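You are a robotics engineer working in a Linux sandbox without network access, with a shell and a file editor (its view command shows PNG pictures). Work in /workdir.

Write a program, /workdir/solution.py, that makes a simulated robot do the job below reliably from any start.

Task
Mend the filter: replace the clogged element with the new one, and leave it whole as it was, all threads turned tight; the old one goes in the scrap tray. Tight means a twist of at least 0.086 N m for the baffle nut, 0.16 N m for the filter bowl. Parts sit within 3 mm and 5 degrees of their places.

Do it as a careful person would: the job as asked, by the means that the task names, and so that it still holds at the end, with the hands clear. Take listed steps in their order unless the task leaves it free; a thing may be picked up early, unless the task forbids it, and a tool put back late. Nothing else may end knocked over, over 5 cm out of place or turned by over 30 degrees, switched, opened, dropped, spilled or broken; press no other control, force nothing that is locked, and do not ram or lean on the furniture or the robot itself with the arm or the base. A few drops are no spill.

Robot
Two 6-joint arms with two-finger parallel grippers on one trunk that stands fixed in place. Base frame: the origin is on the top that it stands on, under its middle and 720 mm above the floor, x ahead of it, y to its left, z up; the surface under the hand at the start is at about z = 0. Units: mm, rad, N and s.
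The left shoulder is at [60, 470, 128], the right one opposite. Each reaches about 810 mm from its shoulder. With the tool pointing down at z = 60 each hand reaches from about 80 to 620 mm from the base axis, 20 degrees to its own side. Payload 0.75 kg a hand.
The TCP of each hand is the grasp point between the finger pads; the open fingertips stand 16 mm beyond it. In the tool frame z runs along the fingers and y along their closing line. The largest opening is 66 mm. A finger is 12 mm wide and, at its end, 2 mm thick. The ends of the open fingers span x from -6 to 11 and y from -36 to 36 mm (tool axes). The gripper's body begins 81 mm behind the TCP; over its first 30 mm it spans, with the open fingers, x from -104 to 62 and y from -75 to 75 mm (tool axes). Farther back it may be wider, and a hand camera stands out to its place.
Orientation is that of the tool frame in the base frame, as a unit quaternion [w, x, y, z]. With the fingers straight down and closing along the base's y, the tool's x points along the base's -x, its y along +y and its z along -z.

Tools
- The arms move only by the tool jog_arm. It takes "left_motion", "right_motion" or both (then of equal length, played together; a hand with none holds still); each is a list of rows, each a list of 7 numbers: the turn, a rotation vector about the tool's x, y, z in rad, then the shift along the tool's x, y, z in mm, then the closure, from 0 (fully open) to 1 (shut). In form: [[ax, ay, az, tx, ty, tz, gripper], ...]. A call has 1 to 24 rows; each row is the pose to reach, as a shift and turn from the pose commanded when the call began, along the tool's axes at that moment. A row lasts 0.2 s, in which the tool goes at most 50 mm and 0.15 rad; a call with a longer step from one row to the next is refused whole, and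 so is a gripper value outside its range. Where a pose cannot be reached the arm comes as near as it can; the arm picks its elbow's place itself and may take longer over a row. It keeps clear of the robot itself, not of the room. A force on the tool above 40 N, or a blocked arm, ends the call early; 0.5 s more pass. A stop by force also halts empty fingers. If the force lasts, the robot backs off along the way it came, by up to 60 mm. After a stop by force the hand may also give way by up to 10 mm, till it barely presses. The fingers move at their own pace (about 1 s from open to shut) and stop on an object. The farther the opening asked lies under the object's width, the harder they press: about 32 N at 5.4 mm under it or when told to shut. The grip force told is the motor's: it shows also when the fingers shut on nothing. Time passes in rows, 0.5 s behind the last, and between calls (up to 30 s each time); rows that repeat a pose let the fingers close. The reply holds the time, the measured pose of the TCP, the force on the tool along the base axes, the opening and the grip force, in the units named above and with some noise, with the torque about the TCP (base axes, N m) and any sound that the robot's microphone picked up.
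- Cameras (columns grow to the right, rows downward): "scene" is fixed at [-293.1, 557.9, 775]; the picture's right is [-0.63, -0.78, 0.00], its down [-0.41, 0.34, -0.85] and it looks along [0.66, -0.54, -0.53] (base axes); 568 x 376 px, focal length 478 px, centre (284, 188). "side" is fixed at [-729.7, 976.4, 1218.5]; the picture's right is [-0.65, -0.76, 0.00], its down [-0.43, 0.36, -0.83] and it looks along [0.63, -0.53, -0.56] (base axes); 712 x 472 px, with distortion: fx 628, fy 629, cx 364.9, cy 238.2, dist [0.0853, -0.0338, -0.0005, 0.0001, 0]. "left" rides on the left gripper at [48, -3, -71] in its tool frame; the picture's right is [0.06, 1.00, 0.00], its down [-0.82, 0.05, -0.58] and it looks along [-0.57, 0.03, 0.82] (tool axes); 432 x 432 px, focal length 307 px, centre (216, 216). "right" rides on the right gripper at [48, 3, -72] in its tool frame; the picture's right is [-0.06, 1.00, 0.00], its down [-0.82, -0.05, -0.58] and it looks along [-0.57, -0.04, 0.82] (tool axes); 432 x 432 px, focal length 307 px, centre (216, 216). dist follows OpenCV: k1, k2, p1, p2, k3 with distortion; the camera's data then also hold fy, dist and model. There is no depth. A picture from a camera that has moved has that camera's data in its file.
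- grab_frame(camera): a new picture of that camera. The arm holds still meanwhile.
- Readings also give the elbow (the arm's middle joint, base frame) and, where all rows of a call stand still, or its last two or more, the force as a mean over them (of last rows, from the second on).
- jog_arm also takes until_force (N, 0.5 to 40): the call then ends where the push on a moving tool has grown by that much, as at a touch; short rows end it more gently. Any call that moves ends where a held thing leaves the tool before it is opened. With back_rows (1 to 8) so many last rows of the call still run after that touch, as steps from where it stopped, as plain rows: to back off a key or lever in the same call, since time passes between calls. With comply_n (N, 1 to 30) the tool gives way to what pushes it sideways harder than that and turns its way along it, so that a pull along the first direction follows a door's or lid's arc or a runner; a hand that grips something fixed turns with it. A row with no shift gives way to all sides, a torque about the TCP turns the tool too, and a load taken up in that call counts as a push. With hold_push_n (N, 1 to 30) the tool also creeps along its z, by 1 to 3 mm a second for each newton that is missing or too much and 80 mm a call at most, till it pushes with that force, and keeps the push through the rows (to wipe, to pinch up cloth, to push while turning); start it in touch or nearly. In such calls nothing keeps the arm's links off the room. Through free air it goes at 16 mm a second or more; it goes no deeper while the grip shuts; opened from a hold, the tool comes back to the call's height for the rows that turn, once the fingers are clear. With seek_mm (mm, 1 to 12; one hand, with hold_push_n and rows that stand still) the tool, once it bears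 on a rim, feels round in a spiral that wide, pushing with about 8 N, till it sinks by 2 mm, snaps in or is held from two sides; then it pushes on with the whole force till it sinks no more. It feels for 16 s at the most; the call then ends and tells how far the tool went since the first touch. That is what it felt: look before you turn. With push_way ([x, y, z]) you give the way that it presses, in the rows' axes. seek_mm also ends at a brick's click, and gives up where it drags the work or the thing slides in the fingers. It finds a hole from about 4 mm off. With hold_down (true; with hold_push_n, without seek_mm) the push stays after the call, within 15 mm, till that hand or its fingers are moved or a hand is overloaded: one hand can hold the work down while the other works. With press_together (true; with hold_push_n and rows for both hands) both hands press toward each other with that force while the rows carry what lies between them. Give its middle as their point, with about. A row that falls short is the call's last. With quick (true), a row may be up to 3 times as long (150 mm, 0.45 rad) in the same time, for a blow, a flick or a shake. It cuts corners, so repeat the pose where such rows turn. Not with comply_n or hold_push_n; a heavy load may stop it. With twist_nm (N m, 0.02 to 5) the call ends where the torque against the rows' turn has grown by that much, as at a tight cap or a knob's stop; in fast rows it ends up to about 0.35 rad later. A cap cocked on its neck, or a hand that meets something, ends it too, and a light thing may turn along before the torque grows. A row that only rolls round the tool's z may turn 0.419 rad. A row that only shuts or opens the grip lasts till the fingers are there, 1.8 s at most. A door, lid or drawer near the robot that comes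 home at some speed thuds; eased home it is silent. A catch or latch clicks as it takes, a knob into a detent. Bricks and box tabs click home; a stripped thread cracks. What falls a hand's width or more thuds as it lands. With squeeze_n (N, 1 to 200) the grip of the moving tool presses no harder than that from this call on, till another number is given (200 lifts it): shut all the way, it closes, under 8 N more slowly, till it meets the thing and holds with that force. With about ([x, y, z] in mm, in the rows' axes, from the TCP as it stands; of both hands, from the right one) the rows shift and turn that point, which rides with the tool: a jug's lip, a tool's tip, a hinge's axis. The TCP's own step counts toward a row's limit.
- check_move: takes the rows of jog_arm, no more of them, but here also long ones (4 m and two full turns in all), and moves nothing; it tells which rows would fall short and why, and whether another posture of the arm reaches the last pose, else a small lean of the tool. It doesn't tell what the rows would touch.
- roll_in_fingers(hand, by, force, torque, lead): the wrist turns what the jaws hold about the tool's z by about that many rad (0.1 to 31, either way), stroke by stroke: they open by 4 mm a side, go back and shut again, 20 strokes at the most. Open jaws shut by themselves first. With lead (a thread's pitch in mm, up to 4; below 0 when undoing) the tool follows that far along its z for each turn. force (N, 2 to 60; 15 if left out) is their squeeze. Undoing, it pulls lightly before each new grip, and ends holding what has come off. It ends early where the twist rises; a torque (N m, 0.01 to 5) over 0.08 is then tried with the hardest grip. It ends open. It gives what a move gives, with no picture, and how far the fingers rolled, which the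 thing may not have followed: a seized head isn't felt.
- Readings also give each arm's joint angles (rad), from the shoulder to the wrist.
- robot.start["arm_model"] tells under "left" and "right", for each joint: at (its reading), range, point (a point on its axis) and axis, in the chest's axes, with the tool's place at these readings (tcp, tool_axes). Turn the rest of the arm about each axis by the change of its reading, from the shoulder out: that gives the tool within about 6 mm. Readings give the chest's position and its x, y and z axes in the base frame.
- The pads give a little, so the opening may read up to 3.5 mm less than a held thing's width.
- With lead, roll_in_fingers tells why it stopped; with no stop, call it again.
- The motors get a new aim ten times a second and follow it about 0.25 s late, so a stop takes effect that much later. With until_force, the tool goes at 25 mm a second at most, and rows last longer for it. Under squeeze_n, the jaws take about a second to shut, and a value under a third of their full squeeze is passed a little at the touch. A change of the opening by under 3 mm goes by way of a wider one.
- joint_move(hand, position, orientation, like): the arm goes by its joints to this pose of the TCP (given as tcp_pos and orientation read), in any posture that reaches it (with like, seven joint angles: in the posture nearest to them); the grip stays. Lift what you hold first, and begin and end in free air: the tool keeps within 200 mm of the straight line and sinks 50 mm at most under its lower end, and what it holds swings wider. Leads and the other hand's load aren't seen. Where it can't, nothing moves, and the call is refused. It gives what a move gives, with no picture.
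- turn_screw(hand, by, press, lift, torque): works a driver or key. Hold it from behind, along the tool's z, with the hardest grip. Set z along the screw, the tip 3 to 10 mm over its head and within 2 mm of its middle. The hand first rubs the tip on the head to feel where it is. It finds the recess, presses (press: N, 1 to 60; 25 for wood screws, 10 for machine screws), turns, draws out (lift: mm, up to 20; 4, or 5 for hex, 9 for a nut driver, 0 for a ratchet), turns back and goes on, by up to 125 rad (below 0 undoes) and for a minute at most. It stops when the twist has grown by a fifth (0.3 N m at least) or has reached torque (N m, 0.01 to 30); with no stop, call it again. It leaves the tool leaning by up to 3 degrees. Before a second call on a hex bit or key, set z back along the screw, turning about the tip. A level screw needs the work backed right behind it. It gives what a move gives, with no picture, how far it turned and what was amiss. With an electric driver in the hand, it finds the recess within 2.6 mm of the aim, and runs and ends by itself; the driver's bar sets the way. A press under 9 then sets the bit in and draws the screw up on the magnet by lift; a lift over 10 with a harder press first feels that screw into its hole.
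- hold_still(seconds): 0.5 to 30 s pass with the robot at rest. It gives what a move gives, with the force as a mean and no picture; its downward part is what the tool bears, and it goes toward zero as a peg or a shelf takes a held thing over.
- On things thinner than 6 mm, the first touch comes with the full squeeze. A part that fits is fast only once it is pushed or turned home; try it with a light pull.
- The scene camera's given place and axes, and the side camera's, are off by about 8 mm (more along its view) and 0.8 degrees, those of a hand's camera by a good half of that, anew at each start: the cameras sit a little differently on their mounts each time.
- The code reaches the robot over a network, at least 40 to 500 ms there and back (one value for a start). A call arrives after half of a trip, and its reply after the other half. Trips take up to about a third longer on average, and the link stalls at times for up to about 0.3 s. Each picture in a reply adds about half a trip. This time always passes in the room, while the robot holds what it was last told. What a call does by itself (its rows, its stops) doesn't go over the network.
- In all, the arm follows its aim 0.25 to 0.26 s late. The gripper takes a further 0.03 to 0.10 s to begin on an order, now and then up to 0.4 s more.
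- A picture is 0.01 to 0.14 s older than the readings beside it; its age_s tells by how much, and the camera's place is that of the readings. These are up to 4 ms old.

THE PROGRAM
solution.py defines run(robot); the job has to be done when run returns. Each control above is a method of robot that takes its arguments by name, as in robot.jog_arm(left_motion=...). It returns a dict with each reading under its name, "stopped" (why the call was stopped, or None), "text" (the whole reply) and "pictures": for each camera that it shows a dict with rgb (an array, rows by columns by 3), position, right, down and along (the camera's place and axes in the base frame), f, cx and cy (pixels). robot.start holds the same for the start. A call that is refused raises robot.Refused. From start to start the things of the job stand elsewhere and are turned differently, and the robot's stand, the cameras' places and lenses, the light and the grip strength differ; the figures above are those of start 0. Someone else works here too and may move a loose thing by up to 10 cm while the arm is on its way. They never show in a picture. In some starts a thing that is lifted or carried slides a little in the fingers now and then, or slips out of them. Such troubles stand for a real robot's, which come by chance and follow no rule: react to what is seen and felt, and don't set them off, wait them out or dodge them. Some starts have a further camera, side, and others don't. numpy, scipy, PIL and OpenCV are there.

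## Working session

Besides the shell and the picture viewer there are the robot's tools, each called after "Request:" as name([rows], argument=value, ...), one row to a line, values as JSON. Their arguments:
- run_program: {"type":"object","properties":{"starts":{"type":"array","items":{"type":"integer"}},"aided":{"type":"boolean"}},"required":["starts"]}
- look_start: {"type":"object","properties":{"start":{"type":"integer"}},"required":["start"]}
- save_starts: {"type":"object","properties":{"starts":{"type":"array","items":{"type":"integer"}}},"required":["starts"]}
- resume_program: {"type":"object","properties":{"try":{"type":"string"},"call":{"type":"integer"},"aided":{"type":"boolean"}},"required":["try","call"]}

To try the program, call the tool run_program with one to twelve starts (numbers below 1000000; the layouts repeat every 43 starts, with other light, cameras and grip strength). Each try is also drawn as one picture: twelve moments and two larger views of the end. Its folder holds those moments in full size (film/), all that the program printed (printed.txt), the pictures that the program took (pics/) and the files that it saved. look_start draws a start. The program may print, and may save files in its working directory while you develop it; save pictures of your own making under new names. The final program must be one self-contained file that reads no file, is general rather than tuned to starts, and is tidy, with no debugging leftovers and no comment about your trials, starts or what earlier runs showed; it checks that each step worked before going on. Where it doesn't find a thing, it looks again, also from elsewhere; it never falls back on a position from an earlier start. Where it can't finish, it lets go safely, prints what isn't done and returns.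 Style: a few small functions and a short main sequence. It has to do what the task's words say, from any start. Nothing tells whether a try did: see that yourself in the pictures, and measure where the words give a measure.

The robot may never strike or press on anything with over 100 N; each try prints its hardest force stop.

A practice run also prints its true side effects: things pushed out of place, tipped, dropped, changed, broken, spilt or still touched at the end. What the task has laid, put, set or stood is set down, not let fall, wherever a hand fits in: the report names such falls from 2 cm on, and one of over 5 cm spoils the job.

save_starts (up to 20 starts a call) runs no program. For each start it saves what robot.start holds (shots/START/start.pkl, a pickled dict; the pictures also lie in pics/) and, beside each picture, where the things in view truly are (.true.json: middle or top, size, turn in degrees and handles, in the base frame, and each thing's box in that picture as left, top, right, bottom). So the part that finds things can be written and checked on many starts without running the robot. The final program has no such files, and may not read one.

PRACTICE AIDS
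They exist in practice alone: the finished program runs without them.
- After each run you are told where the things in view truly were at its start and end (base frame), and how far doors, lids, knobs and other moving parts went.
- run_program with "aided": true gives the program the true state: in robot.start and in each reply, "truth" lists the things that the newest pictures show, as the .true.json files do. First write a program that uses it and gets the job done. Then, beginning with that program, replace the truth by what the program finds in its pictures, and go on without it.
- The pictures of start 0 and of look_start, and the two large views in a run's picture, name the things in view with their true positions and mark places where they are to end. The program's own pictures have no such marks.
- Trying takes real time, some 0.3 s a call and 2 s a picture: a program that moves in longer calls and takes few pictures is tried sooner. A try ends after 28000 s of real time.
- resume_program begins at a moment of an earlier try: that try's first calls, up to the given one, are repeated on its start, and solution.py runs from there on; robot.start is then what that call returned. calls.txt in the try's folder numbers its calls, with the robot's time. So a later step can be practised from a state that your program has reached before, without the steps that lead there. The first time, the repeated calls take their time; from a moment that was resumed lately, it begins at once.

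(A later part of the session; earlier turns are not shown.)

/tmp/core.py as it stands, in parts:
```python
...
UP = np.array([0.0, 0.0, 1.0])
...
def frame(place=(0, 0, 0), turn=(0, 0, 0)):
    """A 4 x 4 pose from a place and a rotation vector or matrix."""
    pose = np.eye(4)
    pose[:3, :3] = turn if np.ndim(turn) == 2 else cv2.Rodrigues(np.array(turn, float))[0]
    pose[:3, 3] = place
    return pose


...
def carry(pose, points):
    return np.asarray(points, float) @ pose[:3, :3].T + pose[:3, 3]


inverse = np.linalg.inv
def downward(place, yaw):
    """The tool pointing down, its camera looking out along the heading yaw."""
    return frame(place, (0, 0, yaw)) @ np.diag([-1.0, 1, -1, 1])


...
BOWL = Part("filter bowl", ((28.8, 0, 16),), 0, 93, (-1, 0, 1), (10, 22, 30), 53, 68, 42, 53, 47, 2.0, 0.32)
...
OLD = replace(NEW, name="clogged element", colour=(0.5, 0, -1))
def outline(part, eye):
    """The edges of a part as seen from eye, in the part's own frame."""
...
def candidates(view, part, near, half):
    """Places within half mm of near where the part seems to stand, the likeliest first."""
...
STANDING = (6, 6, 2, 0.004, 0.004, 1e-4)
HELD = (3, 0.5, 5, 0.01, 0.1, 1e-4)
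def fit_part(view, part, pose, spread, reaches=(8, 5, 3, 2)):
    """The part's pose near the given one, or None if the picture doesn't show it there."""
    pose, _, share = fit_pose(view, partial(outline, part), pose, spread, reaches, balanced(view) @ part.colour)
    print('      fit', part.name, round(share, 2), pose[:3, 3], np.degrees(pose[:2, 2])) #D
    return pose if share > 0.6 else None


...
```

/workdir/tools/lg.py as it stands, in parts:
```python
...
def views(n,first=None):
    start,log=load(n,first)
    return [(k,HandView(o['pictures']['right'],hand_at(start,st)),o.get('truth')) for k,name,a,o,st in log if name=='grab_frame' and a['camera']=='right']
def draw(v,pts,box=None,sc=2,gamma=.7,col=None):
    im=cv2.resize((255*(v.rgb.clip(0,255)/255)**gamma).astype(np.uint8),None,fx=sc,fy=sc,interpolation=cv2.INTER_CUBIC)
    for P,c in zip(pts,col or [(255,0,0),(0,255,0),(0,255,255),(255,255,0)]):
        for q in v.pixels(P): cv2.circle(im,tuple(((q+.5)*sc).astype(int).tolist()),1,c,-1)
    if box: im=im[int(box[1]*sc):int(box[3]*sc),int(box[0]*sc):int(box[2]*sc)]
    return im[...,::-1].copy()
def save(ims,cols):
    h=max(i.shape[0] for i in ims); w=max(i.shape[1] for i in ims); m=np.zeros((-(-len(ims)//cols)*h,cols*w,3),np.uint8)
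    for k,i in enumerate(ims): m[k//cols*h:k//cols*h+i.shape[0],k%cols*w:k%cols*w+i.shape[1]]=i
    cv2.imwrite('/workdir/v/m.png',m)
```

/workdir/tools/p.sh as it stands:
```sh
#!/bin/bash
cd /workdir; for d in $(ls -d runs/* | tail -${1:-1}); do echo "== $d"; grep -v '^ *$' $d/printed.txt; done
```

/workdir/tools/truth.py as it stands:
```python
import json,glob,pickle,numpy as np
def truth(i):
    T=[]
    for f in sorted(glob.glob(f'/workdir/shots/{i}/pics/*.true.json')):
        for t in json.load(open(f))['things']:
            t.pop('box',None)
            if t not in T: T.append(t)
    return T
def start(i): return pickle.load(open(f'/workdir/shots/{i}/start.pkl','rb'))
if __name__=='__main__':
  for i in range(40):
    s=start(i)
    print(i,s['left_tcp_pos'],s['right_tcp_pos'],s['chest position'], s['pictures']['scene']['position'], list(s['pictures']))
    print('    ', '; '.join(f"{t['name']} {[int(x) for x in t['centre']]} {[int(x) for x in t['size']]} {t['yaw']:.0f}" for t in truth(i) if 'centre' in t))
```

```bash
cd /workdir && tools/p.sh 1 | cut -c1-230 | grep -v '^ *\[\]$'
```

```text
== runs/014_start0
[1] over [  0.1  -0.3 125.1] tilt [0.3 0. ] roll -2.855 gap 26.7 F [ -7.1 -12.6  -3.9] T [ 0.26 -0.23  0.03] lead [ -8.   5. -14.  20.   5.  -8.] None 545.1
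      TRUE baffle nut [283.0, -70.0, 113.0] yaw -25.0 tilt 0 [105.0, 121.0]
[4]    lower 8.4 [0.6 0.2 7.3] tilt [-0.2  0.2] roll -2.853 gap 26.7 F [1.1 4.3 5.3] T [-0.35  0.08  0.02] lead [-4.  2.  8. 13. -6. -1.] None 548.0
[5]    lower 7.2 [0.3 0.2 6.3] tilt [-0.2  0.2] roll -2.853 gap 26.7 F [2.5 3.5 6.2] T [-0.25  0.18  0.  ] lead [ 4.  1.  7.  6. -2. -2.] None 549.2
[6]    lower 6.0 [0.1 0.5 4.5] tilt [-0.2  0.2] roll -2.854 gap 26.7 F [4.9 7.3 6.6] T [-0.21  0.15  0.01] lead [ 3. -1.  5.  6.  4. -1.] None 550.5
[7]    lower 4.8 [0.1 0.5 4.5] tilt [0. 0.] roll -2.848 gap 26.7 F [-1.7 -6.  -1.9] T [0.65 0.07 0.  ] lead [ 1. -2.  7. 10.  3. -6.] None 551.7
[8]    lower 3.6 [0.1 0.5 4.5] tilt [0.1 0.1] roll -2.85 gap 26.7 F [3.1 4.  8. ] T [-0.08  0.33 -0.04] lead [  0.  -2.  11.  11. -11.  -7.] None 552.9
[9]    lower 2.4 [0.1 0.5 4.5] tilt [0.1 0.1] roll -2.85 gap 26.7 F [ 0.9  4.3 11.9] T [-0.36  0.25 -0.05] lead [ -8.  -1.  14.  13. -15.  -9.] None 554.1
      TRUE baffle nut [283.0, -70.0, 108.0] yaw -25.0 tilt 0 [100.0, 116.0]
STATE 11
[12] roll [  0.4  -0.7 120. ] tilt [0.  0.4] roll -1.439 gap 26.7 F [-4.7 -5.3  5.4] T [ 0.09 -0.25  0.03] lead [-5.  5.  6.  9. -9.  5.] None 558.6
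       ["right joints allow a turn about the tool's z of: [4.363, -1.571]"]
[13] roll [ -0.4  -0.6 119.5] tilt [-0.   0.3] roll -0.012 gap 26.7 F [-5.6 -6.5  4.3] T [ 0.26 -0.24  0.06] lead [-6.  5.  6.  9. -9.  4.] None 561.4
       ["right joints allow a turn about the tool's z of: [2.967, -2.967]"]
[14] roll [ -0.9   0.1 119.4] tilt [0.  0.5] roll 1.415 gap 26.7 F [-3.5 -5.1  1.6] T [-0.14  0.05  0.04] lead [-7.  5.  5.  8. -6.  1.] None 564.2
       ["right joints allow a turn about the tool's z of: [1.571, -4.363]"]
[15] roll [ -0.1   0.5 119. ] tilt [-0.   0.4] roll 2.839 gap 26.7 F [-0.9  1.3  8.5] T [-0.28  0.09  0.01] lead [-6.  3.  9.  8. -8.  3.] None 567.0
       ["right joints allow a turn about the tool's z of: [0.175, -5.76]"]
      TRUE baffle nut [283.0, -70.0, 107.0] yaw 8.0 tilt 0 [99.0, 115.0]
STATE 21
[22] grip [  0.2   0.4 125.2] tilt [ 0.2 -0. ] roll -2.856 gap 26.7 F [-3.8 -8.4 -1.4] T [ 0.29 -0.2   0.02] lead [  0. -11.  -2.  13.  -7.  -6.] None 578.0
[23] roll [  0.2  -0.4 125. ] tilt [ 0.  -0.3] roll -1.438 gap 26.7 F [-3.6 -8.3  1.4] T [ 0.42 -0.16  0.03] lead [  1. -11.  -2.  13. -12.   1.] None 580.8
       ["right joints allow a turn about the tool's z of: [4.363, -1.571]"]
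[24] roll [ -0.4  -0.4 124.7] tilt [-0.1 -0.3] roll -0.012 gap 26.7 F [ -6.6 -14.2  -1.6] T [ 0.32 -0.06  0.05] lead [  0. -11.  -1.  11. -13.   1.] None 583.6
       ["right joints allow a turn about the tool's z of: [2.967, -2.967]"]
[25] roll [ -0.8   0.1 124.4] tilt [-0.1 -0.3] roll 1.415 gap 26.7 F [-2.4 -6.3  0.1] T [-0.11  0.19 -0.01] lead [ -1. -13.   1.  11. -15.  -2.] None 586.5
       ["right joints allow a turn about the tool's z of: [1.571, -4.363]"]
[26] roll [ -0.1   0.5 124.3] tilt [ 0.  -0.1] roll 2.839 gap 26.7 F [-0.6 -5.   0.3] T [-0.12  0.47  0.01] lead [ -0. -12.   1.  11. -11.  -0.] None 589.3
       ["right joints allow a turn about the tool's z of: [0.175, -5.76]"]
      TRUE baffle nut [283.0, -70.0, 106.0] yaw 41.0 tilt 0 [98.0, 114.0]
STATE 36
[37] grip [ -0.5  -0.4 120.1] tilt [-0.1 -0. ] roll -2.849 gap 26.7 F [ 5.  11.4  3.4] T [-0.17  0.21 -0.01] lead [ -6. -14.   5.   8.   4.  -6.] None 605.0
[38] roll [ -0.5   0.  120. ] tilt [-0.1  0. ] roll -1.427 gap 26.7 F [3.7 9.7 0.2] T [0.07 0.19 0.02] lead [ -6. -15.   7.   8.   3.  -3.] None 607.8
       ["right joints allow a turn about the tool's z of: [4.363, -1.571]"]
[39] roll [  0.1   0.  119.7] tilt [-0.1  0.1] roll -0.008 gap 26.7 F [ 3.9  9.7 -0.4] T [-0.06  0.14  0.02] lead [ -5. -15.   7.   8.   5.   2.] None 610.6
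       ["right joints allow a turn about the tool's z of: [2.967, -2.967]"]
[40] roll [  0.1  -0.3 119.4] tilt [-0.1 -0. ] roll 1.42 gap 26.7 F [ 1.6  5.  -0.6] T [ 0.61 -0.14  0.02] lead [ -5. -15.   7.   9.   4.  -1.] None 613.5
       ["right joints allow a turn about the tool's z of: [1.571, -4.363]"]
[41] roll [ -0.4  -0.4 119.2] tilt [-0.2 -0. ] roll 2.844 gap 26.7 F [-1.6  0.1 -0.1] T [ 0.39 -0.15  0.04] lead [ -5. -15.   7.   6.   1.   0.] None 616.3
       ["right joints allow a turn about the tool's z of: [0.175, -5.76]"]
      TRUE baffle nut [283.0, -70.0, 105.0] yaw 77.0 tilt 0 [97.0, 113.0]
STATE 46
[47] grip [  0.    0.2 119.8] tilt [-0.1  0.1] roll -2.842 gap 26.4 F [ 0.3  0.6 -0.6] T [-0.05 -0.02  0.04] lead [ -2. -12.   3.  12.  -4.  -8.] None 626.1
[48] roll [ -0.1  -0.1 119.7] tilt [-0.2 -0.1] roll -1.43 gap 26.4 F [-1.7 -2.6 -0.3] T [ 0.3  -0.2   0.03] lead [ -2. -13.   4.  12.  -8.   5.] None 628.9
       ["right joints allow a turn about the tool's z of: [4.363, -1.571]"]
[49] roll [ -0.5  -0.2 119.5] tilt [-0.2 -0.1] roll -0.002 gap 26.1 F [-4.8 -7.7  0.8] T [ 0.3  -0.24  0.06] lead [ -3. -13.   4.  13.  -9.   2.] None 631.7
       ["right joints allow a turn about the tool's z of: [2.967, -2.967]"]
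[50] roll [ -0.8   0.3 119.2] tilt [-0.2 -0.1] roll 1.423 gap 26.1 F [0.8 0.  0.7] T [-0.02  0.04  0.02] lead [ -5. -14.   5.  13.  -9.   2.] None 634.5
       ["right joints allow a turn about the tool's z of: [1.571, -4.363]"]
[51] roll [ -0.3   0.5 119. ] tilt [-0.2 -0. ] roll 2.851 gap 26.1 F [0.5 0.6 0.3] T [-0.15  0.14  0.01] lead [ -3. -14.   6.  12.  -9.  -1.] None 637.3
       ["right joints allow a turn about the tool's z of: [0.175, -5.76]"]
      TRUE baffle nut [283.0, -70.0, 104.0] yaw 113.0 tilt 0 [96.0, 112.0]
STATE 59
[60] grip [  1.    1.1 121.3] tilt [0.  0.3] roll -2.853 gap 26.1 F [ 2.3  2.2 -1.2] T [-0.18  0.21  0.03] lead [ -1. -30.  -2.  13. -12.  -4.] None 650.9
[61] roll [  1.   -1.  121.2] tilt [-0.1 -0.1] roll -1.433 gap 26.1 F [-1.6 -5.1  0. ] T [ 0.39 -0.11  0.08] lead [  1. -28.  -4.  14. -19.   1.] None 653.8
       ["right joints allow a turn about the tool's z of: [4.363, -1.571]"]
[62] roll [ -1.1  -1.4 120.8] tilt [-0.5 -0.3] roll -0.013 gap 26.1 F [-2.1 -3.6  0.6] T [-0.33  0.3   0.08] lead [ -1. -28.  -5.  10. -24.   6.] None 656.6
       ["right joints allow a turn about the tool's z of: [2.967, -2.967]"]
[63] roll [ -1.6   0.5 120.8] tilt [-0.3  0. ] roll 1.415 gap 26.1 F [-2.3 -4.4 -2.8] T [-0.28  0.19  0.06] lead [ -4. -28.  -4.  10. -18.   2.] None 659.4
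       ["right joints allow a turn about the tool's z of: [1.571, -4.363]"]
[64] roll [  0.3   1.6 120.5] tilt [0.1 0.4] roll 2.841 gap 26.1 F [-2.3 -4.  -5. ] T [-0.22  0.03  0.  ] lead [ -3. -29.  -4.  14.  -9.   2.] None 662.2
       ["right joints allow a turn about the tool's z of: [0.175, -5.76]"]
      TRUE baffle nut [283.0, -70.0, 103.0] yaw 148.0 tilt 0 [95.0, 111.0]
STATE 73
[74] grip [ -0.1   0.2 118.8] tilt [0.1 0.1] roll -2.845 gap 26.4 F [5.4 7.3 9.9] T [-0.12  0.35  0.01] lead [-0. -8. 10. 16. -8. -9.] None 676.7
[75] roll [  0.2  -0.2 118.5] tilt [ 0. -0.] roll -1.427 gap 26.4 F [3.8 4.7 3.8] T [-0.08  0.24 -0.05] lead [  1.  -8.  11.  15. -10.  -1.] None 679.5
       ["right joints allow a turn about the tool's z of: [4.363, -1.571]"]
[76] roll [ -0.5  -0.5 118.2] tilt [0. 0.] roll -0.007 gap 26.4 F [1.4 2.4 4.5] T [-0.12  0.21  0.06] lead [-0. -6.  7. 14. -8.  4.] None 682.3
       ["right joints allow a turn about the tool's z of: [2.967, -2.967]"]
[77] roll [ -1.   -0.1 118.2] tilt [-0.   0.1] roll 1.422 gap 26.1 F [ 1.2 -0.2  0.8] T [ 0.   -0.01 -0.01] lead [-1. -6.  7. 13. -8. -1.] None 685.1
       ["right joints allow a turn about the tool's z of: [1.571, -4.363]"]
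[78] roll [ -0.5   0.2 118. ] tilt [0.1 0.1] roll 2.845 gap 26.1 F [4.5 5.9 4.5] T [-0.12  0.31  0.03] lead [-1. -7.  9. 15. -8.  1.] None 687.9
       ["right joints allow a turn about the tool's z of: [0.175, -5.76]"]
      TRUE baffle nut [283.0, -70.0, 103.0] yaw -178.0 tilt 0 [95.0, 111.0]
STATE 83
[84] grip [ -0.5  -0.3 118.5] tilt [-0.   0.1] roll -2.846 gap 26.7 F [-1.  -0.2 -1. ] T [ 0.01 -0.14  0.  ] lead [ -1. -11.   1.  10.  -6.  -3.] None 697.7
[85] roll [ -0.4  -0.3 118.3] tilt [0.1 0.1] roll -1.426 gap 26.7 F [-1.8 -3.1  0.7] T [ 0.3  -0.11  0.04] lead [ -2. -11.   1.  11.  -6.   2.] None 700.5
       ["right joints allow a turn about the tool's z of: [4.363, -1.571]"]
[86] roll [ -0.4  -0.3 118.1] tilt [0. 0.] roll -0.005 gap 26.7 F [-1.3 -3.   0.3] T [0.28 0.05 0.07] lead [ -2. -12.   3.  11.  -8.   5.] None 703.3
       ["right joints allow a turn about the tool's z of: [2.967, -2.967]"]
[87] roll [ -0.4  -0.3 118. ] tilt [ 0.1 -0.1] roll 0.928 gap 26.4 F [-3.5 -5.9 -1.2] T [ 0.35 -0.18 -0.26] lead [0. 0. 0. 0. 0. 0.] stopped in row 9 (right hand): the torque grew by the amount asked; the commanded pose is now the
       ["right joints allow a turn about the tool's z of: [2.094, -3.84]", 'stopped in row 9 (right hand): the torque grew by the amount asked; the commanded pose is now the measured one']
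      TRUE baffle nut [283.0, -70.0, 102.0] yaw -40.0 tilt 0 [94.0, 110.0]
STATE 89
[90] tw [ -0.5  -0.3 118. ] tilt [ 0.  -0.2] roll 0.917 gap 26.1 F [2.3 2.5 1.9] T [0.08 0.14 0.  ] lead [ 0. -2.  3. -1. -4. 26.] None 708.5
       ["right joints allow a turn about the tool's z of: [2.094, -3.84]"]
[91] tw [ -0.4  -0.3 118. ] tilt [ 0.1 -0. ] roll 0.918 gap 26.1 F [4.5 8.7 6.4] T [-0.23  0.2   0.21] lead [ 0.  0. -0. -0.  0. 40.] None 709.5
       ["right joints allow a turn about the tool's z of: [2.094, -3.84]"]
[92] tw [ -0.4  -0.3 118. ] tilt [ 0.1 -0.1] roll 0.928 gap 26.1 F [2.  2.7 1.9] T [-0.1   0.01  0.27] lead [-0. -0.  0.  0. -0. 45.] None 710.5
       ["right joints allow a turn about the tool's z of: [2.094, -4.014]"]
[93] tw [ -0.4  -0.3 118. ] tilt [0.1 0.1] roll 0.939 gap 26.1 F [1.7 3.3 3. ] T [-0.16  0.01  0.29] lead [ 0.  1. -2. -1.  2. 49.] None 711.5
       ["right joints allow a turn about the tool's z of: [2.094, -4.014]"]
[94] tw [ -0.4  -0.3 117.9] tilt [ 0.1 -0.1] roll 0.952 gap 26.1 F [2.6 3.5 3. ] T [-0.06  0.06  0.4 ] lead [-0. -0.  0.  0. -0. 51.] None 712.5
       ["right joints allow a turn about the tool's z of: [1.92, -4.014]"]
      TRUE baffle nut [283.0, -70.0, 102.0] yaw -42.0 tilt 0 [94.0, 110.0]
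[97] tw [ -0.4  -0.3 117.9] tilt [0.1 0. ] roll 0.967 gap 26.1 F [1.9 4.  3.4] T [-0.22  0.09  0.35] lead [ 0.  1. -1. -1.  2. 50.] None 715.2
       ["right joints allow a turn about the tool's z of: [1.92, -4.014]"]
[98] tw [ -0.5  -0.3 117.9] tilt [0.1 0. ] roll 0.986 gap 26.1 F [2.1 3.6 2.6] T [-0.34  0.16  0.36] lead [ 0.  1. -1. -1.  2. 47.] None 716.2
       ["right joints allow a turn about the tool's z of: [1.92, -4.014]"]
[99] tw [ -0.5  -0.3 117.9] tilt [0.1 0. ] roll 0.994 gap 26.1 F [1.9 4.2 1.9] T [-0.5   0.17  0.37] lead [ 0.  1. -1. -1.  1. 54.] None 717.2
       ["right joints allow a turn about the tool's z of: [1.92, -4.014]"]
[100] tw [ -0.5  -0.3 117.9] tilt [0.1 0.1] roll 1.011 gap 26.1 F [2.  3.3 2.2] T [-0.37  0.12  0.41] lead [ 0.  2. -3. -1.  4. 52.] None 718.2
       ["right joints allow a turn about the tool's z of: [1.92, -4.014]"]
[101] tw [ -0.5  -0.3 117.9] tilt [0.1 0.1] roll 1.025 gap 26.1 F [1.5 2.2 1.8] T [-0.43  0.05  0.38] lead [ 0.  1. -3. -1.  3. 52.] None 719.2
       ["right joints allow a turn about the tool's z of: [1.92, -4.014]"]
      TRUE baffle nut [283.0, -70.0, 102.0] yaw -46.0 tilt 0 [94.0, 110.0]
[104] tw [ -0.5  -0.3 117.9] tilt [ 0.1 -0. ] roll 1.038 gap 26.1 F [-3.8 -8.4 -1.7] T [ 0.49 -0.34  0.46] lead [-0.  0. -1. -0.  1. 55.] None 721.9
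       ["right joints allow a turn about the tool's z of: [1.92, -4.014]"]
[105] tw [ -0.5  -0.3 117.9] tilt [ 0.1 -0. ] roll 1.052 gap 26.1 F [2.  2.5 3.2] T [-0.38  0.11  0.43] lead [-0.  0. -0. -0.  0. 56.] None 722.9
       ["right joints allow a turn about the tool's z of: [1.92, -4.014]"]
[106] tw [ -0.5  -0.3 117.9] tilt [0.1 0.1] roll 1.064 gap 26.1 F [2.1 2.8 2.5] T [-0.38  0.2   0.47] lead [ 0.  1. -2. -1.  3. 59.] None 723.9
       ["right joints allow a turn about the tool's z of: [1.92, -4.014]"]
[107] tw [ -0.5  -0.3 117.9] tilt [0.1 0. ] roll 1.08 gap 26.1 F [1.7 2.4 2. ] T [-0.12  0.13  0.48] lead [ 0.  1. -2. -1.  2. 58.] None 724.9
       ["right joints allow a turn about the tool's z of: [1.92, -4.189]"]
[108] tw [ -0.5  -0.3 117.9] tilt [0.1 0. ] roll 1.09 gap 26.1 F [-4.4 -8.1 -1.4] T [ 0.41 -0.3   0.44] lead [ 0.  1. -2. -1.  2. 63.] None 725.9
       ["right joints allow a turn about the tool's z of: [1.92, -4.189]"]
      TRUE baffle nut [283.0, -70.0, 102.0] yaw -49.0 tilt 0 [94.0, 110.0]
[111] tw [ -0.5  -0.3 117.9] tilt [0.1 0. ] roll 1.106 gap 26.1 F [2.6 3.2 2.8] T [-0.3   0.19  0.51] lead [ 0.  1. -2. -1.  2. 62.] None 728.6
       ["right joints allow a turn about the tool's z of: [1.92, -4.189]"]
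[112] tw [ -0.6  -0.3 117.9] tilt [ 0.1 -0. ] roll 1.124 gap 26.1 F [2.5 4.3 2.3] T [-0.31  0.17  0.52] lead [-0.  1. -1. -0.  1. 59.] None 729.6
       ["right joints allow a turn about the tool's z of: [1.745, -4.189]"]
[113] tw [ -0.6  -0.3 117.9] tilt [0.2 0.1] roll 1.138 gap 26.1 F [2.2 2.  1.6] T [-0.4   0.17  0.53] lead [ 0.  2. -3. -1.  4. 60.] None 730.6
       ["right joints allow a turn about the tool's z of: [1.745, -4.189]"]
[114] tw [ -0.6  -0.3 117.9] tilt [ 0.1 -0. ] roll 1.146 gap 26.1 F [1.5 2.9 3.1] T [-0.24  0.15  0.58] lead [-0.  1. -1. -0.  1. 67.] None 731.6
       ["right joints allow a turn about the tool's z of: [1.745, -4.189]"]
[115] tw [ -0.7  -0.3 117.9] tilt [ 0.1 -0. ] roll 1.162 gap 26.4 F [2.5 2.5 2.6] T [-0.26  0.11  0.58] lead [-1.  1. -1. -0.  1. 65.] None 732.6
       ["right joints allow a turn about the tool's z of: [1.745, -4.189]"]
      TRUE baffle nut [283.0, -70.0, 102.0] yaw -52.0 tilt 0 [94.0, 110.0]
[118] tw [ -0.7  -0.3 117.9] tilt [0.2 0.1] roll 1.176 gap 26.4 F [2.5 2.7 1.9] T [-0.11  0.12  0.57] lead [-0.  2. -3. -1.  3. 67.] None 735.3
       ["right joints allow a turn about the tool's z of: [1.745, -4.189]"]
[119] tw [ -0.8  -0.2 117.9] tilt [0.2 0. ] roll 1.194 gap 26.4 F [1.5 3.5 2.8] T [-0.22  0.08  0.57] lead [-1.  1. -2. -1.  3. 63.] None 736.3
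       ["right joints allow a turn about the tool's z of: [1.745, -4.189]"]
[120] tw [ -1.   -0.2 117.9] tilt [0.  0.2] roll 1.211 gap 26.4 F [2.  3.1 3.1] T [-0.2   0.03  0.54] lead [ 0.  2. -4. -3.  4. 62.] None 737.3
       ["right joints allow a turn about the tool's z of: [1.745, -4.189]"]
[121] tw [ -1.1  -0.2 117.9] tilt [0. 0.] roll 1.228 gap 26.4 F [1.6 3.  3.1] T [ 0.02 -0.06  0.59] lead [-0.  1. -2. -2.  1. 60.] None 738.3
       ["right joints allow a turn about the tool's z of: [1.745, -4.189]"]
[122] tw [ -1.3  -0.1 117.9] tilt [0.2 0. ] roll 1.244 gap 26.4 F [-1.3 -3.7 -0.6] T [ 0.24 -0.16  0.57] lead [-2.  1. -2. -0.  2. 59.] None 739.3
       ["right joints allow a turn about the tool's z of: [1.745, -4.189]"]
      TRUE baffle nut [283.0, -70.0, 102.0] yaw -53.0 tilt 0 [94.0, 110.0]
[125] tw [ -1.3  -0.1 117.9] tilt [ 0.2 -0. ] roll 1.256 gap 26.4 F [-1.4 -3.4  0.6] T [ 0.13 -0.07  0.59] lead [-2.  1. -2. -0.  2. 62.] None 742.0
       ["right joints allow a turn about the tool's z of: [1.745, -4.363]"]
[126] tw [ -1.4   0.1 117.6] tilt [ 0. -0.] roll 1.273 gap 26.4 F [-0.2 -0.3  1. ] T [-0.33  0.1   0.51] lead [-2. -0. -1. -2.  1. 60.] None 743.0
       ["right joints allow a turn about the tool's z of: [1.745, -4.363]"]
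[127] tw [ -1.6   0.1 117.6] tilt [0.1 0.1] roll 1.289 gap 26.7 F [-1.  -1.4 -0.2] T [-0.05 -0.06  0.47] lead [-2.  1. -3. -3.  3. 58.] None 744.0
       ["right joints allow a turn about the tool's z of: [1.745, -4.363]"]
[128] tw [ -1.7   0.2 117.6] tilt [0.2 0.1] roll 1.303 gap 26.7 F [-1.9 -3.   0.4] T [0.05 0.02 0.54] lead [-3.  2. -4. -1.  4. 60.] None 745.0
       ["right joints allow a turn about the tool's z of: [1.571, -4.363]"]
[129] tw [ -1.9   0.3 117.6] tilt [ 0.2 -0.1] roll 1.324 gap 26.7 F [-1.1 -0.6  3.5] T [-0.07 -0.06  0.5 ] lead [-4.  0. -2.  0.  1. 53.] None 746.0
       ["right joints allow a turn about the tool's z of: [1.571, -4.363]"]
      TRUE baffle nut [283.0, -70.0, 102.0] yaw -54.0 tilt 0 [94.0, 110.0]
```

```bash
cd /workdir && cat > /tmp/a.py <<'E'
import sys; sys.path.insert(0,'/workdir/tools')
from truth import *
for i in range(43):
    T=[t for t in truth(i) if 'centre' in t]
    g=lambda n:[t for t in T if t['name']==n]
    F=np.array(g('filter bowl')[0]['centre']); E=np.array(g('element')[0]['centre']); R=np.array(g('scrap tray')[0]['centre'])
    L=min(g('leaflet'),key=lambda t:np.hypot(*(np.array(t['centre'])-F)[:2]))
    a=np.radians(L['yaw']+90); d=(E-L['centre'])[:2]
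    print(i,F[:2],'E',E[:2],'T',R[:2],g('scrap tray')[0]['yaw'],'L',L['centre'][:2],L['size'],L['yaw'],'E in L',(d@[np.cos(a),np.sin(a)]).round(),(d@[-np.sin(a),np.cos(a)]).round(), np.round(start(i)['arm_model']['right']['point'][0]),start(i)['right_tcp_pos'])
E
python3 /tmp/a.py
cat > /tmp/a.py <<'E'
import sys; sys.path.insert(0,'/workdir/tools')
from lg import *
for n in (8,10,12):
    print(n,[(k,v.tool[:3,3].round().tolist()) for k,v,t in views(n,8)])
E
python3 /tmp/a.py
```

```text
0 [283. -70.] E [ 348. -191.] T [ 328. -340.] -90.0 L [550.0, -224.0] [420.0, 193.0, 265.0] -81.0 E in L -194.0 64.0 [  60. -470.  -48.] [334.5, -404.3, 286.0]
1 [283. -70.] E [317.  52.] T [ 364. -209.] -82.0 L [571.0, -166.0] [420.0, 193.0, 265.0] -85.0 E in L -234.0 239.0 [  60. -470.  -48.] [328.7, -258.1, 286.2]
2 [283. -70.] E [297.  61.] T [ 274. -204.] -2.0 L [532.0, 14.0] [420.0, 193.0, 265.0] -78.0 E in L -220.0 95.0 [  60. -470.  -48.] [361.2, -313.7, 286.7]
3 [283. -70.] E [198.  29.] T [ 280. -283.] -160.0 L [536.0, -24.0] [420.0, 193.0, 265.0] -101.0 E in L -342.0 -12.0 [  60. -470.  -48.] [315.9, -274.9, 316.6]
4 [233. -20.] E [153. -99.] T [ 278. -290.] -90.0 L [582.0, 580.0] [420.0, 193.0, 265.0] -90.0 E in L -429.0 -679.0 [  60. -470.  -48.] [300.4, -469.8, 326.3]
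8 [(3, [242.0, -100.0, 226.0]), (6, [255.0, -55.0, 186.0]), (9, [239.0, -80.0, 173.0]), (12, [269.0, -96.0, 184.0]), (15, [297.0, -110.0, 185.0]), (18, [317.0, -86.0, 185.0]), (21, [259.0, -135.0, 200.0]), (28, [276.0, -67.0, 112.0])]
10 [(7, [276.0, -67.0, 207.0]), (12, [171.0, -219.0, 100.0]), (21, [171.0, -218.0, 80.0]), (26, [169.0, -219.0, 154.0]), (29, [252.0, -111.0, 149.0]), (32, [243.0, -129.0, 98.0]), (36, [275.0, -67.0, 139.0]), (41, [276.0, -67.0, 117.0])]
12 [(6, [150.0, -120.0, 36.0]), (17, [151.0, -121.0, 74.0]), (22, [277.0, -67.0, 150.0]), (29, [274.0, -68.0, 89.0]), (32, [275.0, -68.0, 158.0]), (37, [321.0, -341.0, 51.0]), (50, [322.0, -337.0, 93.0]), (54, [254.0, -112.0, 151.0]), (57, [252.0, -113.0, 95.0]), (63, [342.0, -190.0, 73.0])]Traceback (most recent call last):
  File "/tmp/a.py", line 6, in <module>
    F=np.array(g('filter bowl')[0]['centre']); E=np.array(g('element')[0]['centre']); R=np.array(g('scrap tray')[0]['centre'])
                                                                                                 ~~~~~~~~~~~~~~~^^^
IndexError: list index out of range
```

```bash
cd /workdir && cat > /tmp/a.py <<'E'
import sys; sys.path.insert(0,'/workdir/tools')
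from truth import *
for i in range(43):
    T=[t for t in truth(i) if 'centre' in t and t['centre'][1]<250]
    g=lambda n:[t for t in T if n in t['name'] and 'clogged' not in t['name']]
    F=np.array(g('filter bowl')[0]['centre']); E=np.array(g('element')[0]['centre']); R=np.array(g('tray')[0]['centre'])
    s=''
    for L in g('leaflet'):
        a=np.radians(L['yaw']+90); d=(E-L['centre'])[:2]
        s=('L',L['centre'][:2],L['yaw'],'E in L',int(d@[np.cos(a),np.sin(a)]),int(d@[-np.sin(a),np.cos(a)]))
    print(i,F[:2],'E',E[:2],'T',R[:2],g('tray')[0]['yaw'],s, start(i)['right_tcp_pos'], sorted({t['name'] for t in T}-{'element','filter bowl','baffle nut','clogged element','scrap tray','leaflet'}))
E
python3 /tmp/a.py
cat > /tmp/b.py <<'E'
import sys; sys.path.insert(0,'/workdir/tools')
from lg import *
S=np.array([275.3,-67.3,0]); ims=[]
def show(v,part,pose):
    if pose is None: ims.append(draw(v,[],sc=1.2)); return
    eye=(inverse(pose)@v.pose)[:3,3]; ims.append(draw(v,[carry(pose,outline(part,eye)[:,:3])],sc=1.2))
V={k:(v,t) for k,v,t in views(10,8)}
for k in (7,12,21):
    v,t=V[k]; print([ (x['centre'],x['tilt'],x['foot_top_z']) for x in t if x['name']=='filter bowl'])
    show(v,BOWL,fit_part(v,BOWL,v.tool@inverse(downward(74*UP,0)),HELD))
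v,t=V[26]; c=candidates(v,BOWL,np.array([170,-220,0]),100); print(c); show(v,BOWL,fit_part(v,BOWL,frame(c[0]),STANDING))
V={k:(v,t) for k,v,t in views(12,8)}
for k in (22,29):
    v,t=V[k]; c=candidates(v,OLD,S+53.6*UP,30); print(c); show(v,OLD,fit_part(v,OLD,frame(S+53.6*UP),STANDING))
for k in (32,37):
    v,t=V[k]; show(v,OLD,fit_part(v,OLD,v.tool@inverse(downward(36*UP,0)),HELD))
v,t=V[50]; c=candidates(v,OLD,np.array([321,-340,4]),50); print(c); show(v,OLD,fit_part(v,OLD,frame((321,-341,4)),STANDING))
save(ims,3)
E
python3 /tmp/b.py
```

```text
0 [283. -70.] E [ 348. -191.] T [ 328. -340.] -90.0 ('L', [550.0, -224.0], -81.0, 'E in L', -194, 64) [334.5, -404.3, 286.0] []
1 [283. -70.] E [317.  52.] T [ 364. -209.] -82.0 ('L', [571.0, -166.0], -85.0, 'E in L', -234, 239) [328.7, -258.1, 286.2] []
2 [283. -70.] E [297.  61.] T [ 274. -204.] -2.0 ('L', [532.0, 14.0], -78.0, 'E in L', -220, 94) [361.2, -313.7, 286.7] []
3 [283. -70.] E [198.  29.] T [ 280. -283.] -160.0 ('L', [536.0, -24.0], -101.0, 'E in L', -341, -12) [315.9, -274.9, 316.6] []
4 [233. -20.] E [153. -99.] T [ 278. -290.] -90.0  [300.4, -469.8, 326.3] []
[([285.0, -69.0, 173.0], 2, [125.0, 221.0])]
      fit filter bowl 0.73 [276.47 -68.51 129.65] [0.68 1.7 ]
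[([178.0, -220.0, 67.0], 2, [19.0, 114.0])]
      fit filter bowl 0.91 [ 171.42 -220.15   23.28] [-0.87 -0.26]
[([178.0, -219.0, 47.0], 1, [0.0, 94.0])]
      fit filter bowl 0.63 [ 171.93 -216.23    2.8 ] [ -5.97 -12.12]
[]Traceback (most recent call last):
  File "/tmp/a.py", line 6, in <module>
    F=np.array(g('filter bowl')[0]['centre']); E=np.array(g('element')[0]['centre']); R=np.array(g('tray')[0]['centre'])
                                                                                                 ~~~~~~~~~^^^
IndexError: list index out of range
Traceback (most recent call last):
  File "/tmp/b.py", line 11, in <module>
    v,t=V[26]; c=candidates(v,BOWL,np.array([170,-220,0]),100); print(c); show(v,BOWL,fit_part(v,BOWL,frame(c[0]),STANDING))
                                                                                                            ~^^^
IndexError: index 0 is out of bounds for axis 0 with size 0
```

View /workdir/v/m.png

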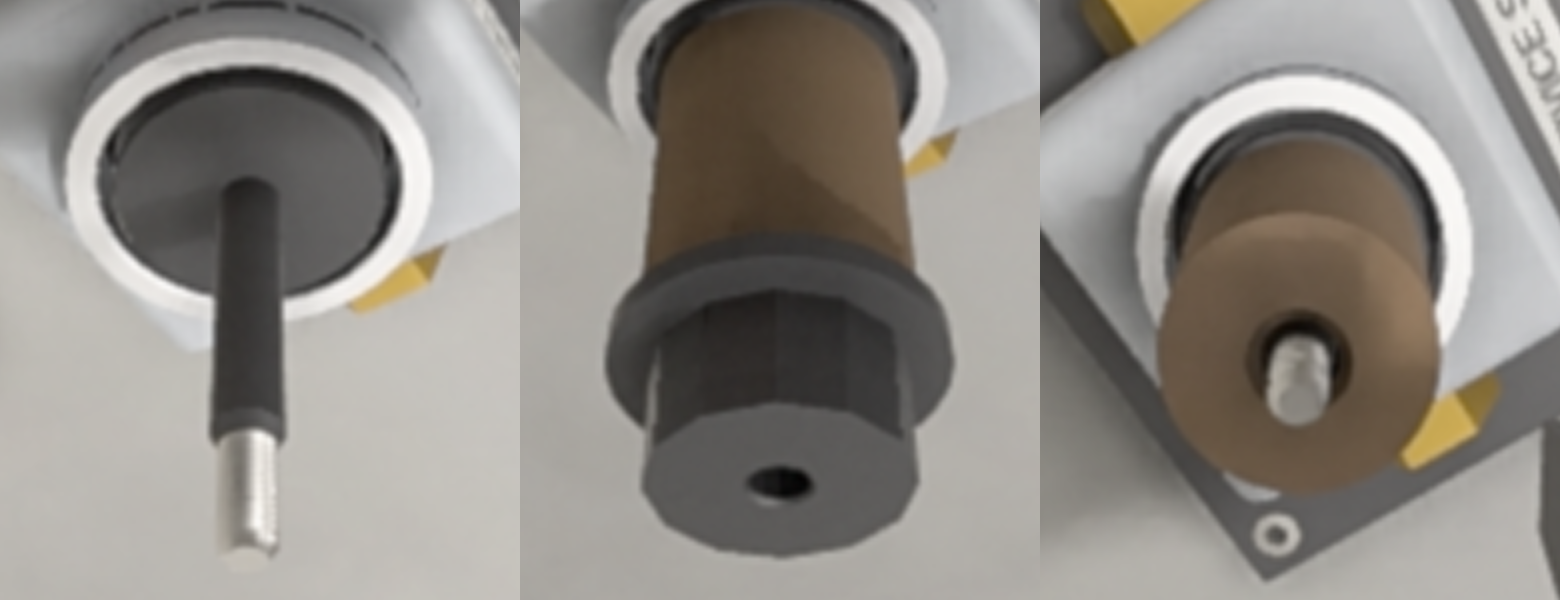

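```bash
cd /workdir && cat > /tmp/a.py <<'E'
import sys; sys.path.insert(0,'/workdir/tools')
from truth import *
for i in range(43):
    T=[t for t in truth(i) if t.get('centre',t.get('top'))[1]<250]
    g=lambda n:[t for t in T if n in t['name'] and 'clogged' not in t['name']]
    F=np.array(g('filter bowl')[0]['centre']); E=np.array(g('element')[0]['centre']); R=np.array([t.get('centre',t.get('top')) for t in g('tray')][0])
    s=''
    for L in g('leaflet'):
        a=np.radians(L['yaw']+90); d=(E-L['centre'])[:2]
        s=('L',L['centre'][:2],L['yaw'],'E in L',int(d@[np.cos(a),np.sin(a)]),int(d@[-np.sin(a),np.cos(a)]))
    print(i,F[:2],'E',E[:2],'T',R[:2],s, np.round(start(i)['right_tcp_pos']))
E
python3 /tmp/a.py
sed -i 's/show(v,BOWL,fit_part(v,BOWL,frame(c\[0\]),STANDING))/show(v,BOWL,fit_part(v,BOWL,frame((171,-219,0)),STANDING))/' /tmp/b.py; python3 /tmp/b.py
```

```text
0 [283. -70.] E [ 348. -191.] T [ 328. -340.] ('L', [550.0, -224.0], -81.0, 'E in L', -194, 64) [ 334. -404.  286.]
1 [283. -70.] E [317.  52.] T [ 364. -209.] ('L', [571.0, -166.0], -85.0, 'E in L', -234, 239) [ 329. -258.  286.]
2 [283. -70.] E [297.  61.] T [ 274. -204.] ('L', [532.0, 14.0], -78.0, 'E in L', -220, 94) [ 361. -314.  287.]
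3 [283. -70.] E [198.  29.] T [ 280. -283.] ('L', [536.0, -24.0], -101.0, 'E in L', -341, -12) [ 316. -275.  317.]
4 [233. -20.] E [153. -99.] T [ 278. -290.]  [ 300. -470.  326.]
5 [233. -20.] E [ 320. -147.] T [ 158. -169.]  [ 300. -470.  326.]
6 [233. -20.] E [ 161. -214.] T [ 278. -290.] ('L', [529.0, -170.0], -94.0, 'E in L', -364, -69) [ 300. -470.  327.]
7 [233. -70.] E [131. -90.] T [ 274. -218.] ('L', [504.0, -194.0], -99.0, 'E in L', -384, 44) [ 300. -470.  326.]
8 [283. -20.] E [ 243. -160.] T [ 328. -290.]  [ 358. -450.  325.]
9 [283. -70.] E [ 356. -187.] T [ 185. -234.] ('L', [623.0, -52.0], -93.0, 'E in L', -259, -148) [ 359. -352.  286.]
10 [233. -70.] E [ 123. -147.] T [ 296. -238.]  [ 300. -470.  327.]
11 [283. -70.] E [ 376. -181.] T [ 328. -340.]  [ 327. -483.  354.]
12 [283. -70.] E [384. -60.] T [ 330. -219.] ('L', [562.0, -39.0], -82.0, 'E in L', -179, 3) [ 331. -256.  286.]
13 [283. -70.] E [208.  43.] T [ 328. -340.] ('L', [555.0, -106.0], -86.0, 'E in L', -335, 172) [ 299. -292.  287.]
14 [283. -70.] E [163. -70.] T [ 377. -204.] ('L', [597.0, -184.0], -86.0, 'E in L', -424, 143) [ 314. -277.  339.]
15 [ 283. -120.] E [350. -28.] T [ 243. -282.]  [ 268. -322.  363.]
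16 [ 233. -120.] E [143. -84.] T [ 144. -239.] ('L', [498.0, -189.0], -79.0, 'E in L', -328, 170) [ 300. -470.  326.]
17 [283. -70.] E [ 172. -107.] T [ 328. -340.]  [ 342. -363.  287.]
18 [233. -70.] E [351. -79.] T [ 314. -231.]  [ 300. -470.  326.]
19 [233. -70.] E [ 132. -213.] T [ 278. -340.]  [ 300. -470.  326.]
20 [283. -70.] E [393. -80.] T [ 328. -340.]  [ 296. -296.  338.]
21 [233. -20.] E [337.  10.] T [ 278. -290.]  [ 300. -470.  326.]
22 [283. -70.] E [177. -50.] T [ 328. -340.]  [ 295. -298.  350.]
23 [233. -20.] E [101. -17.] T [ 278. -290.]  [ 300. -470.  326.]
24 [233. -20.] E [320. -56.] T [ 278. -290.]  [ 300. -470.  326.]
25 [233. -20.] E [ 280. -150.] T [ 278. -290.]  [ 300. -470.  326.]
26 [283. -70.] E [ 122. -193.] T [ 328. -340.]  [ 285. -307.  316.]
27 [233. -70.] E [315.  17.] T [ 301. -252.]  [ 300. -470.  326.]
28 [283. -70.] E [284.  42.] T [ 328. -340.]  [ 333. -363.  318.]
29 [283. -70.] E [388. -59.] T [ 222. -224.]  [ 282. -309.  348.]
30 [ 283. -120.] E [216. -34.] T [ 359. -293.] ('L', [606.0, -184.0], -98.0, 'E in L', -407, 94) [ 300. -342.  325.]
31 [283. -70.] E [ 368. -126.] T [ 328. -340.] ('L', [580.0, -38.0], -83.0, 'E in L', -221, -61) [ 379. -386.  287.]
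32 [283. -70.] E [ 195. -149.] T [ 328. -340.]  [ 373. -456.  287.]
33 [233. -70.] E [ 139. -130.] T [ 278. -340.] ('L', [467.0, -159.0], -92.0, 'E in L', -328, 17) [ 300. -470.  327.]
34 [283. -70.] E [ 219. -228.] T [ 328. -340.] ('L', [572.0, -206.0], -102.0, 'E in L', -340, -94) [ 286. -306.  329.]
35 [233. -70.] E [ 272. -177.] T [ 278. -340.]  [ 300. -470.  326.]
36 [283. -70.] E [174. -32.] T [ 328. -340.]  [ 380. -435.  287.]
37 [283. -70.] E [262.  32.] T [ 328. -340.] ('L', [533.0, -94.0], -97.0, 'E in L', -284, 92) [ 372. -337.  287.]
38 [283. -20.] E [ 224. -197.] T [ 328. -290.]  [ 272. -367.  307.]
39 [283. -70.] E [ 173. -175.] T [ 328. -340.] ('L', [571.0, -123.0], -104.0, 'E in L', -373, -146) [ 279. -312.  360.]
40 [283. -70.] E [ 446. -100.] T [ 190. -239.]  [ 322. -369.  316.]
41 [233. -20.] E [ 232. -153.] T [ 278. -290.]  [ 301. -470.  326.]
42 [ 283. -120.] E [  97. -177.] T [ 347. -311.]  [ 323. -465.  350.]
[([285.0, -69.0, 173.0], 2, [125.0, 221.0])]
      fit filter bowl 0.73 [276.47 -68.51 129.65] [0.68 1.7 ]
[([178.0, -220.0, 67.0], 2, [19.0, 114.0])]
      fit filter bowl 0.91 [ 171.42 -220.15   23.28] [-0.87 -0.26]
[([178.0, -219.0, 47.0], 1, [0.0, 94.0])]
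      fit filter bowl 0.63 [ 171.93 -216.23    2.8 ] [ -5.97 -12.12]
[]
      fit filter bowl 0.74 [ 172.02 -217.25    1.41] [-0.54 -0.84]
[]
      fit clogged element 0.54 [275.83 -67.6   53.68] [-0.21  0.17]
[[274.3 -66.8  53.6]]
      fit clogged element 0.53 [273.81 -69.41  56.21] [-0.12  0.1 ]
      fit clogged element 0.65 [275.44 -67.93 122.56] [ 0.06 -0.54]
      fit clogged element 0.11 [ 320.06 -340.84   16.21] [1.29 0.18]
[[ 354. -301.    4.]]
      fit clogged element 0.08 [ 321.76 -338.97    4.01] [0.   0.01]
```

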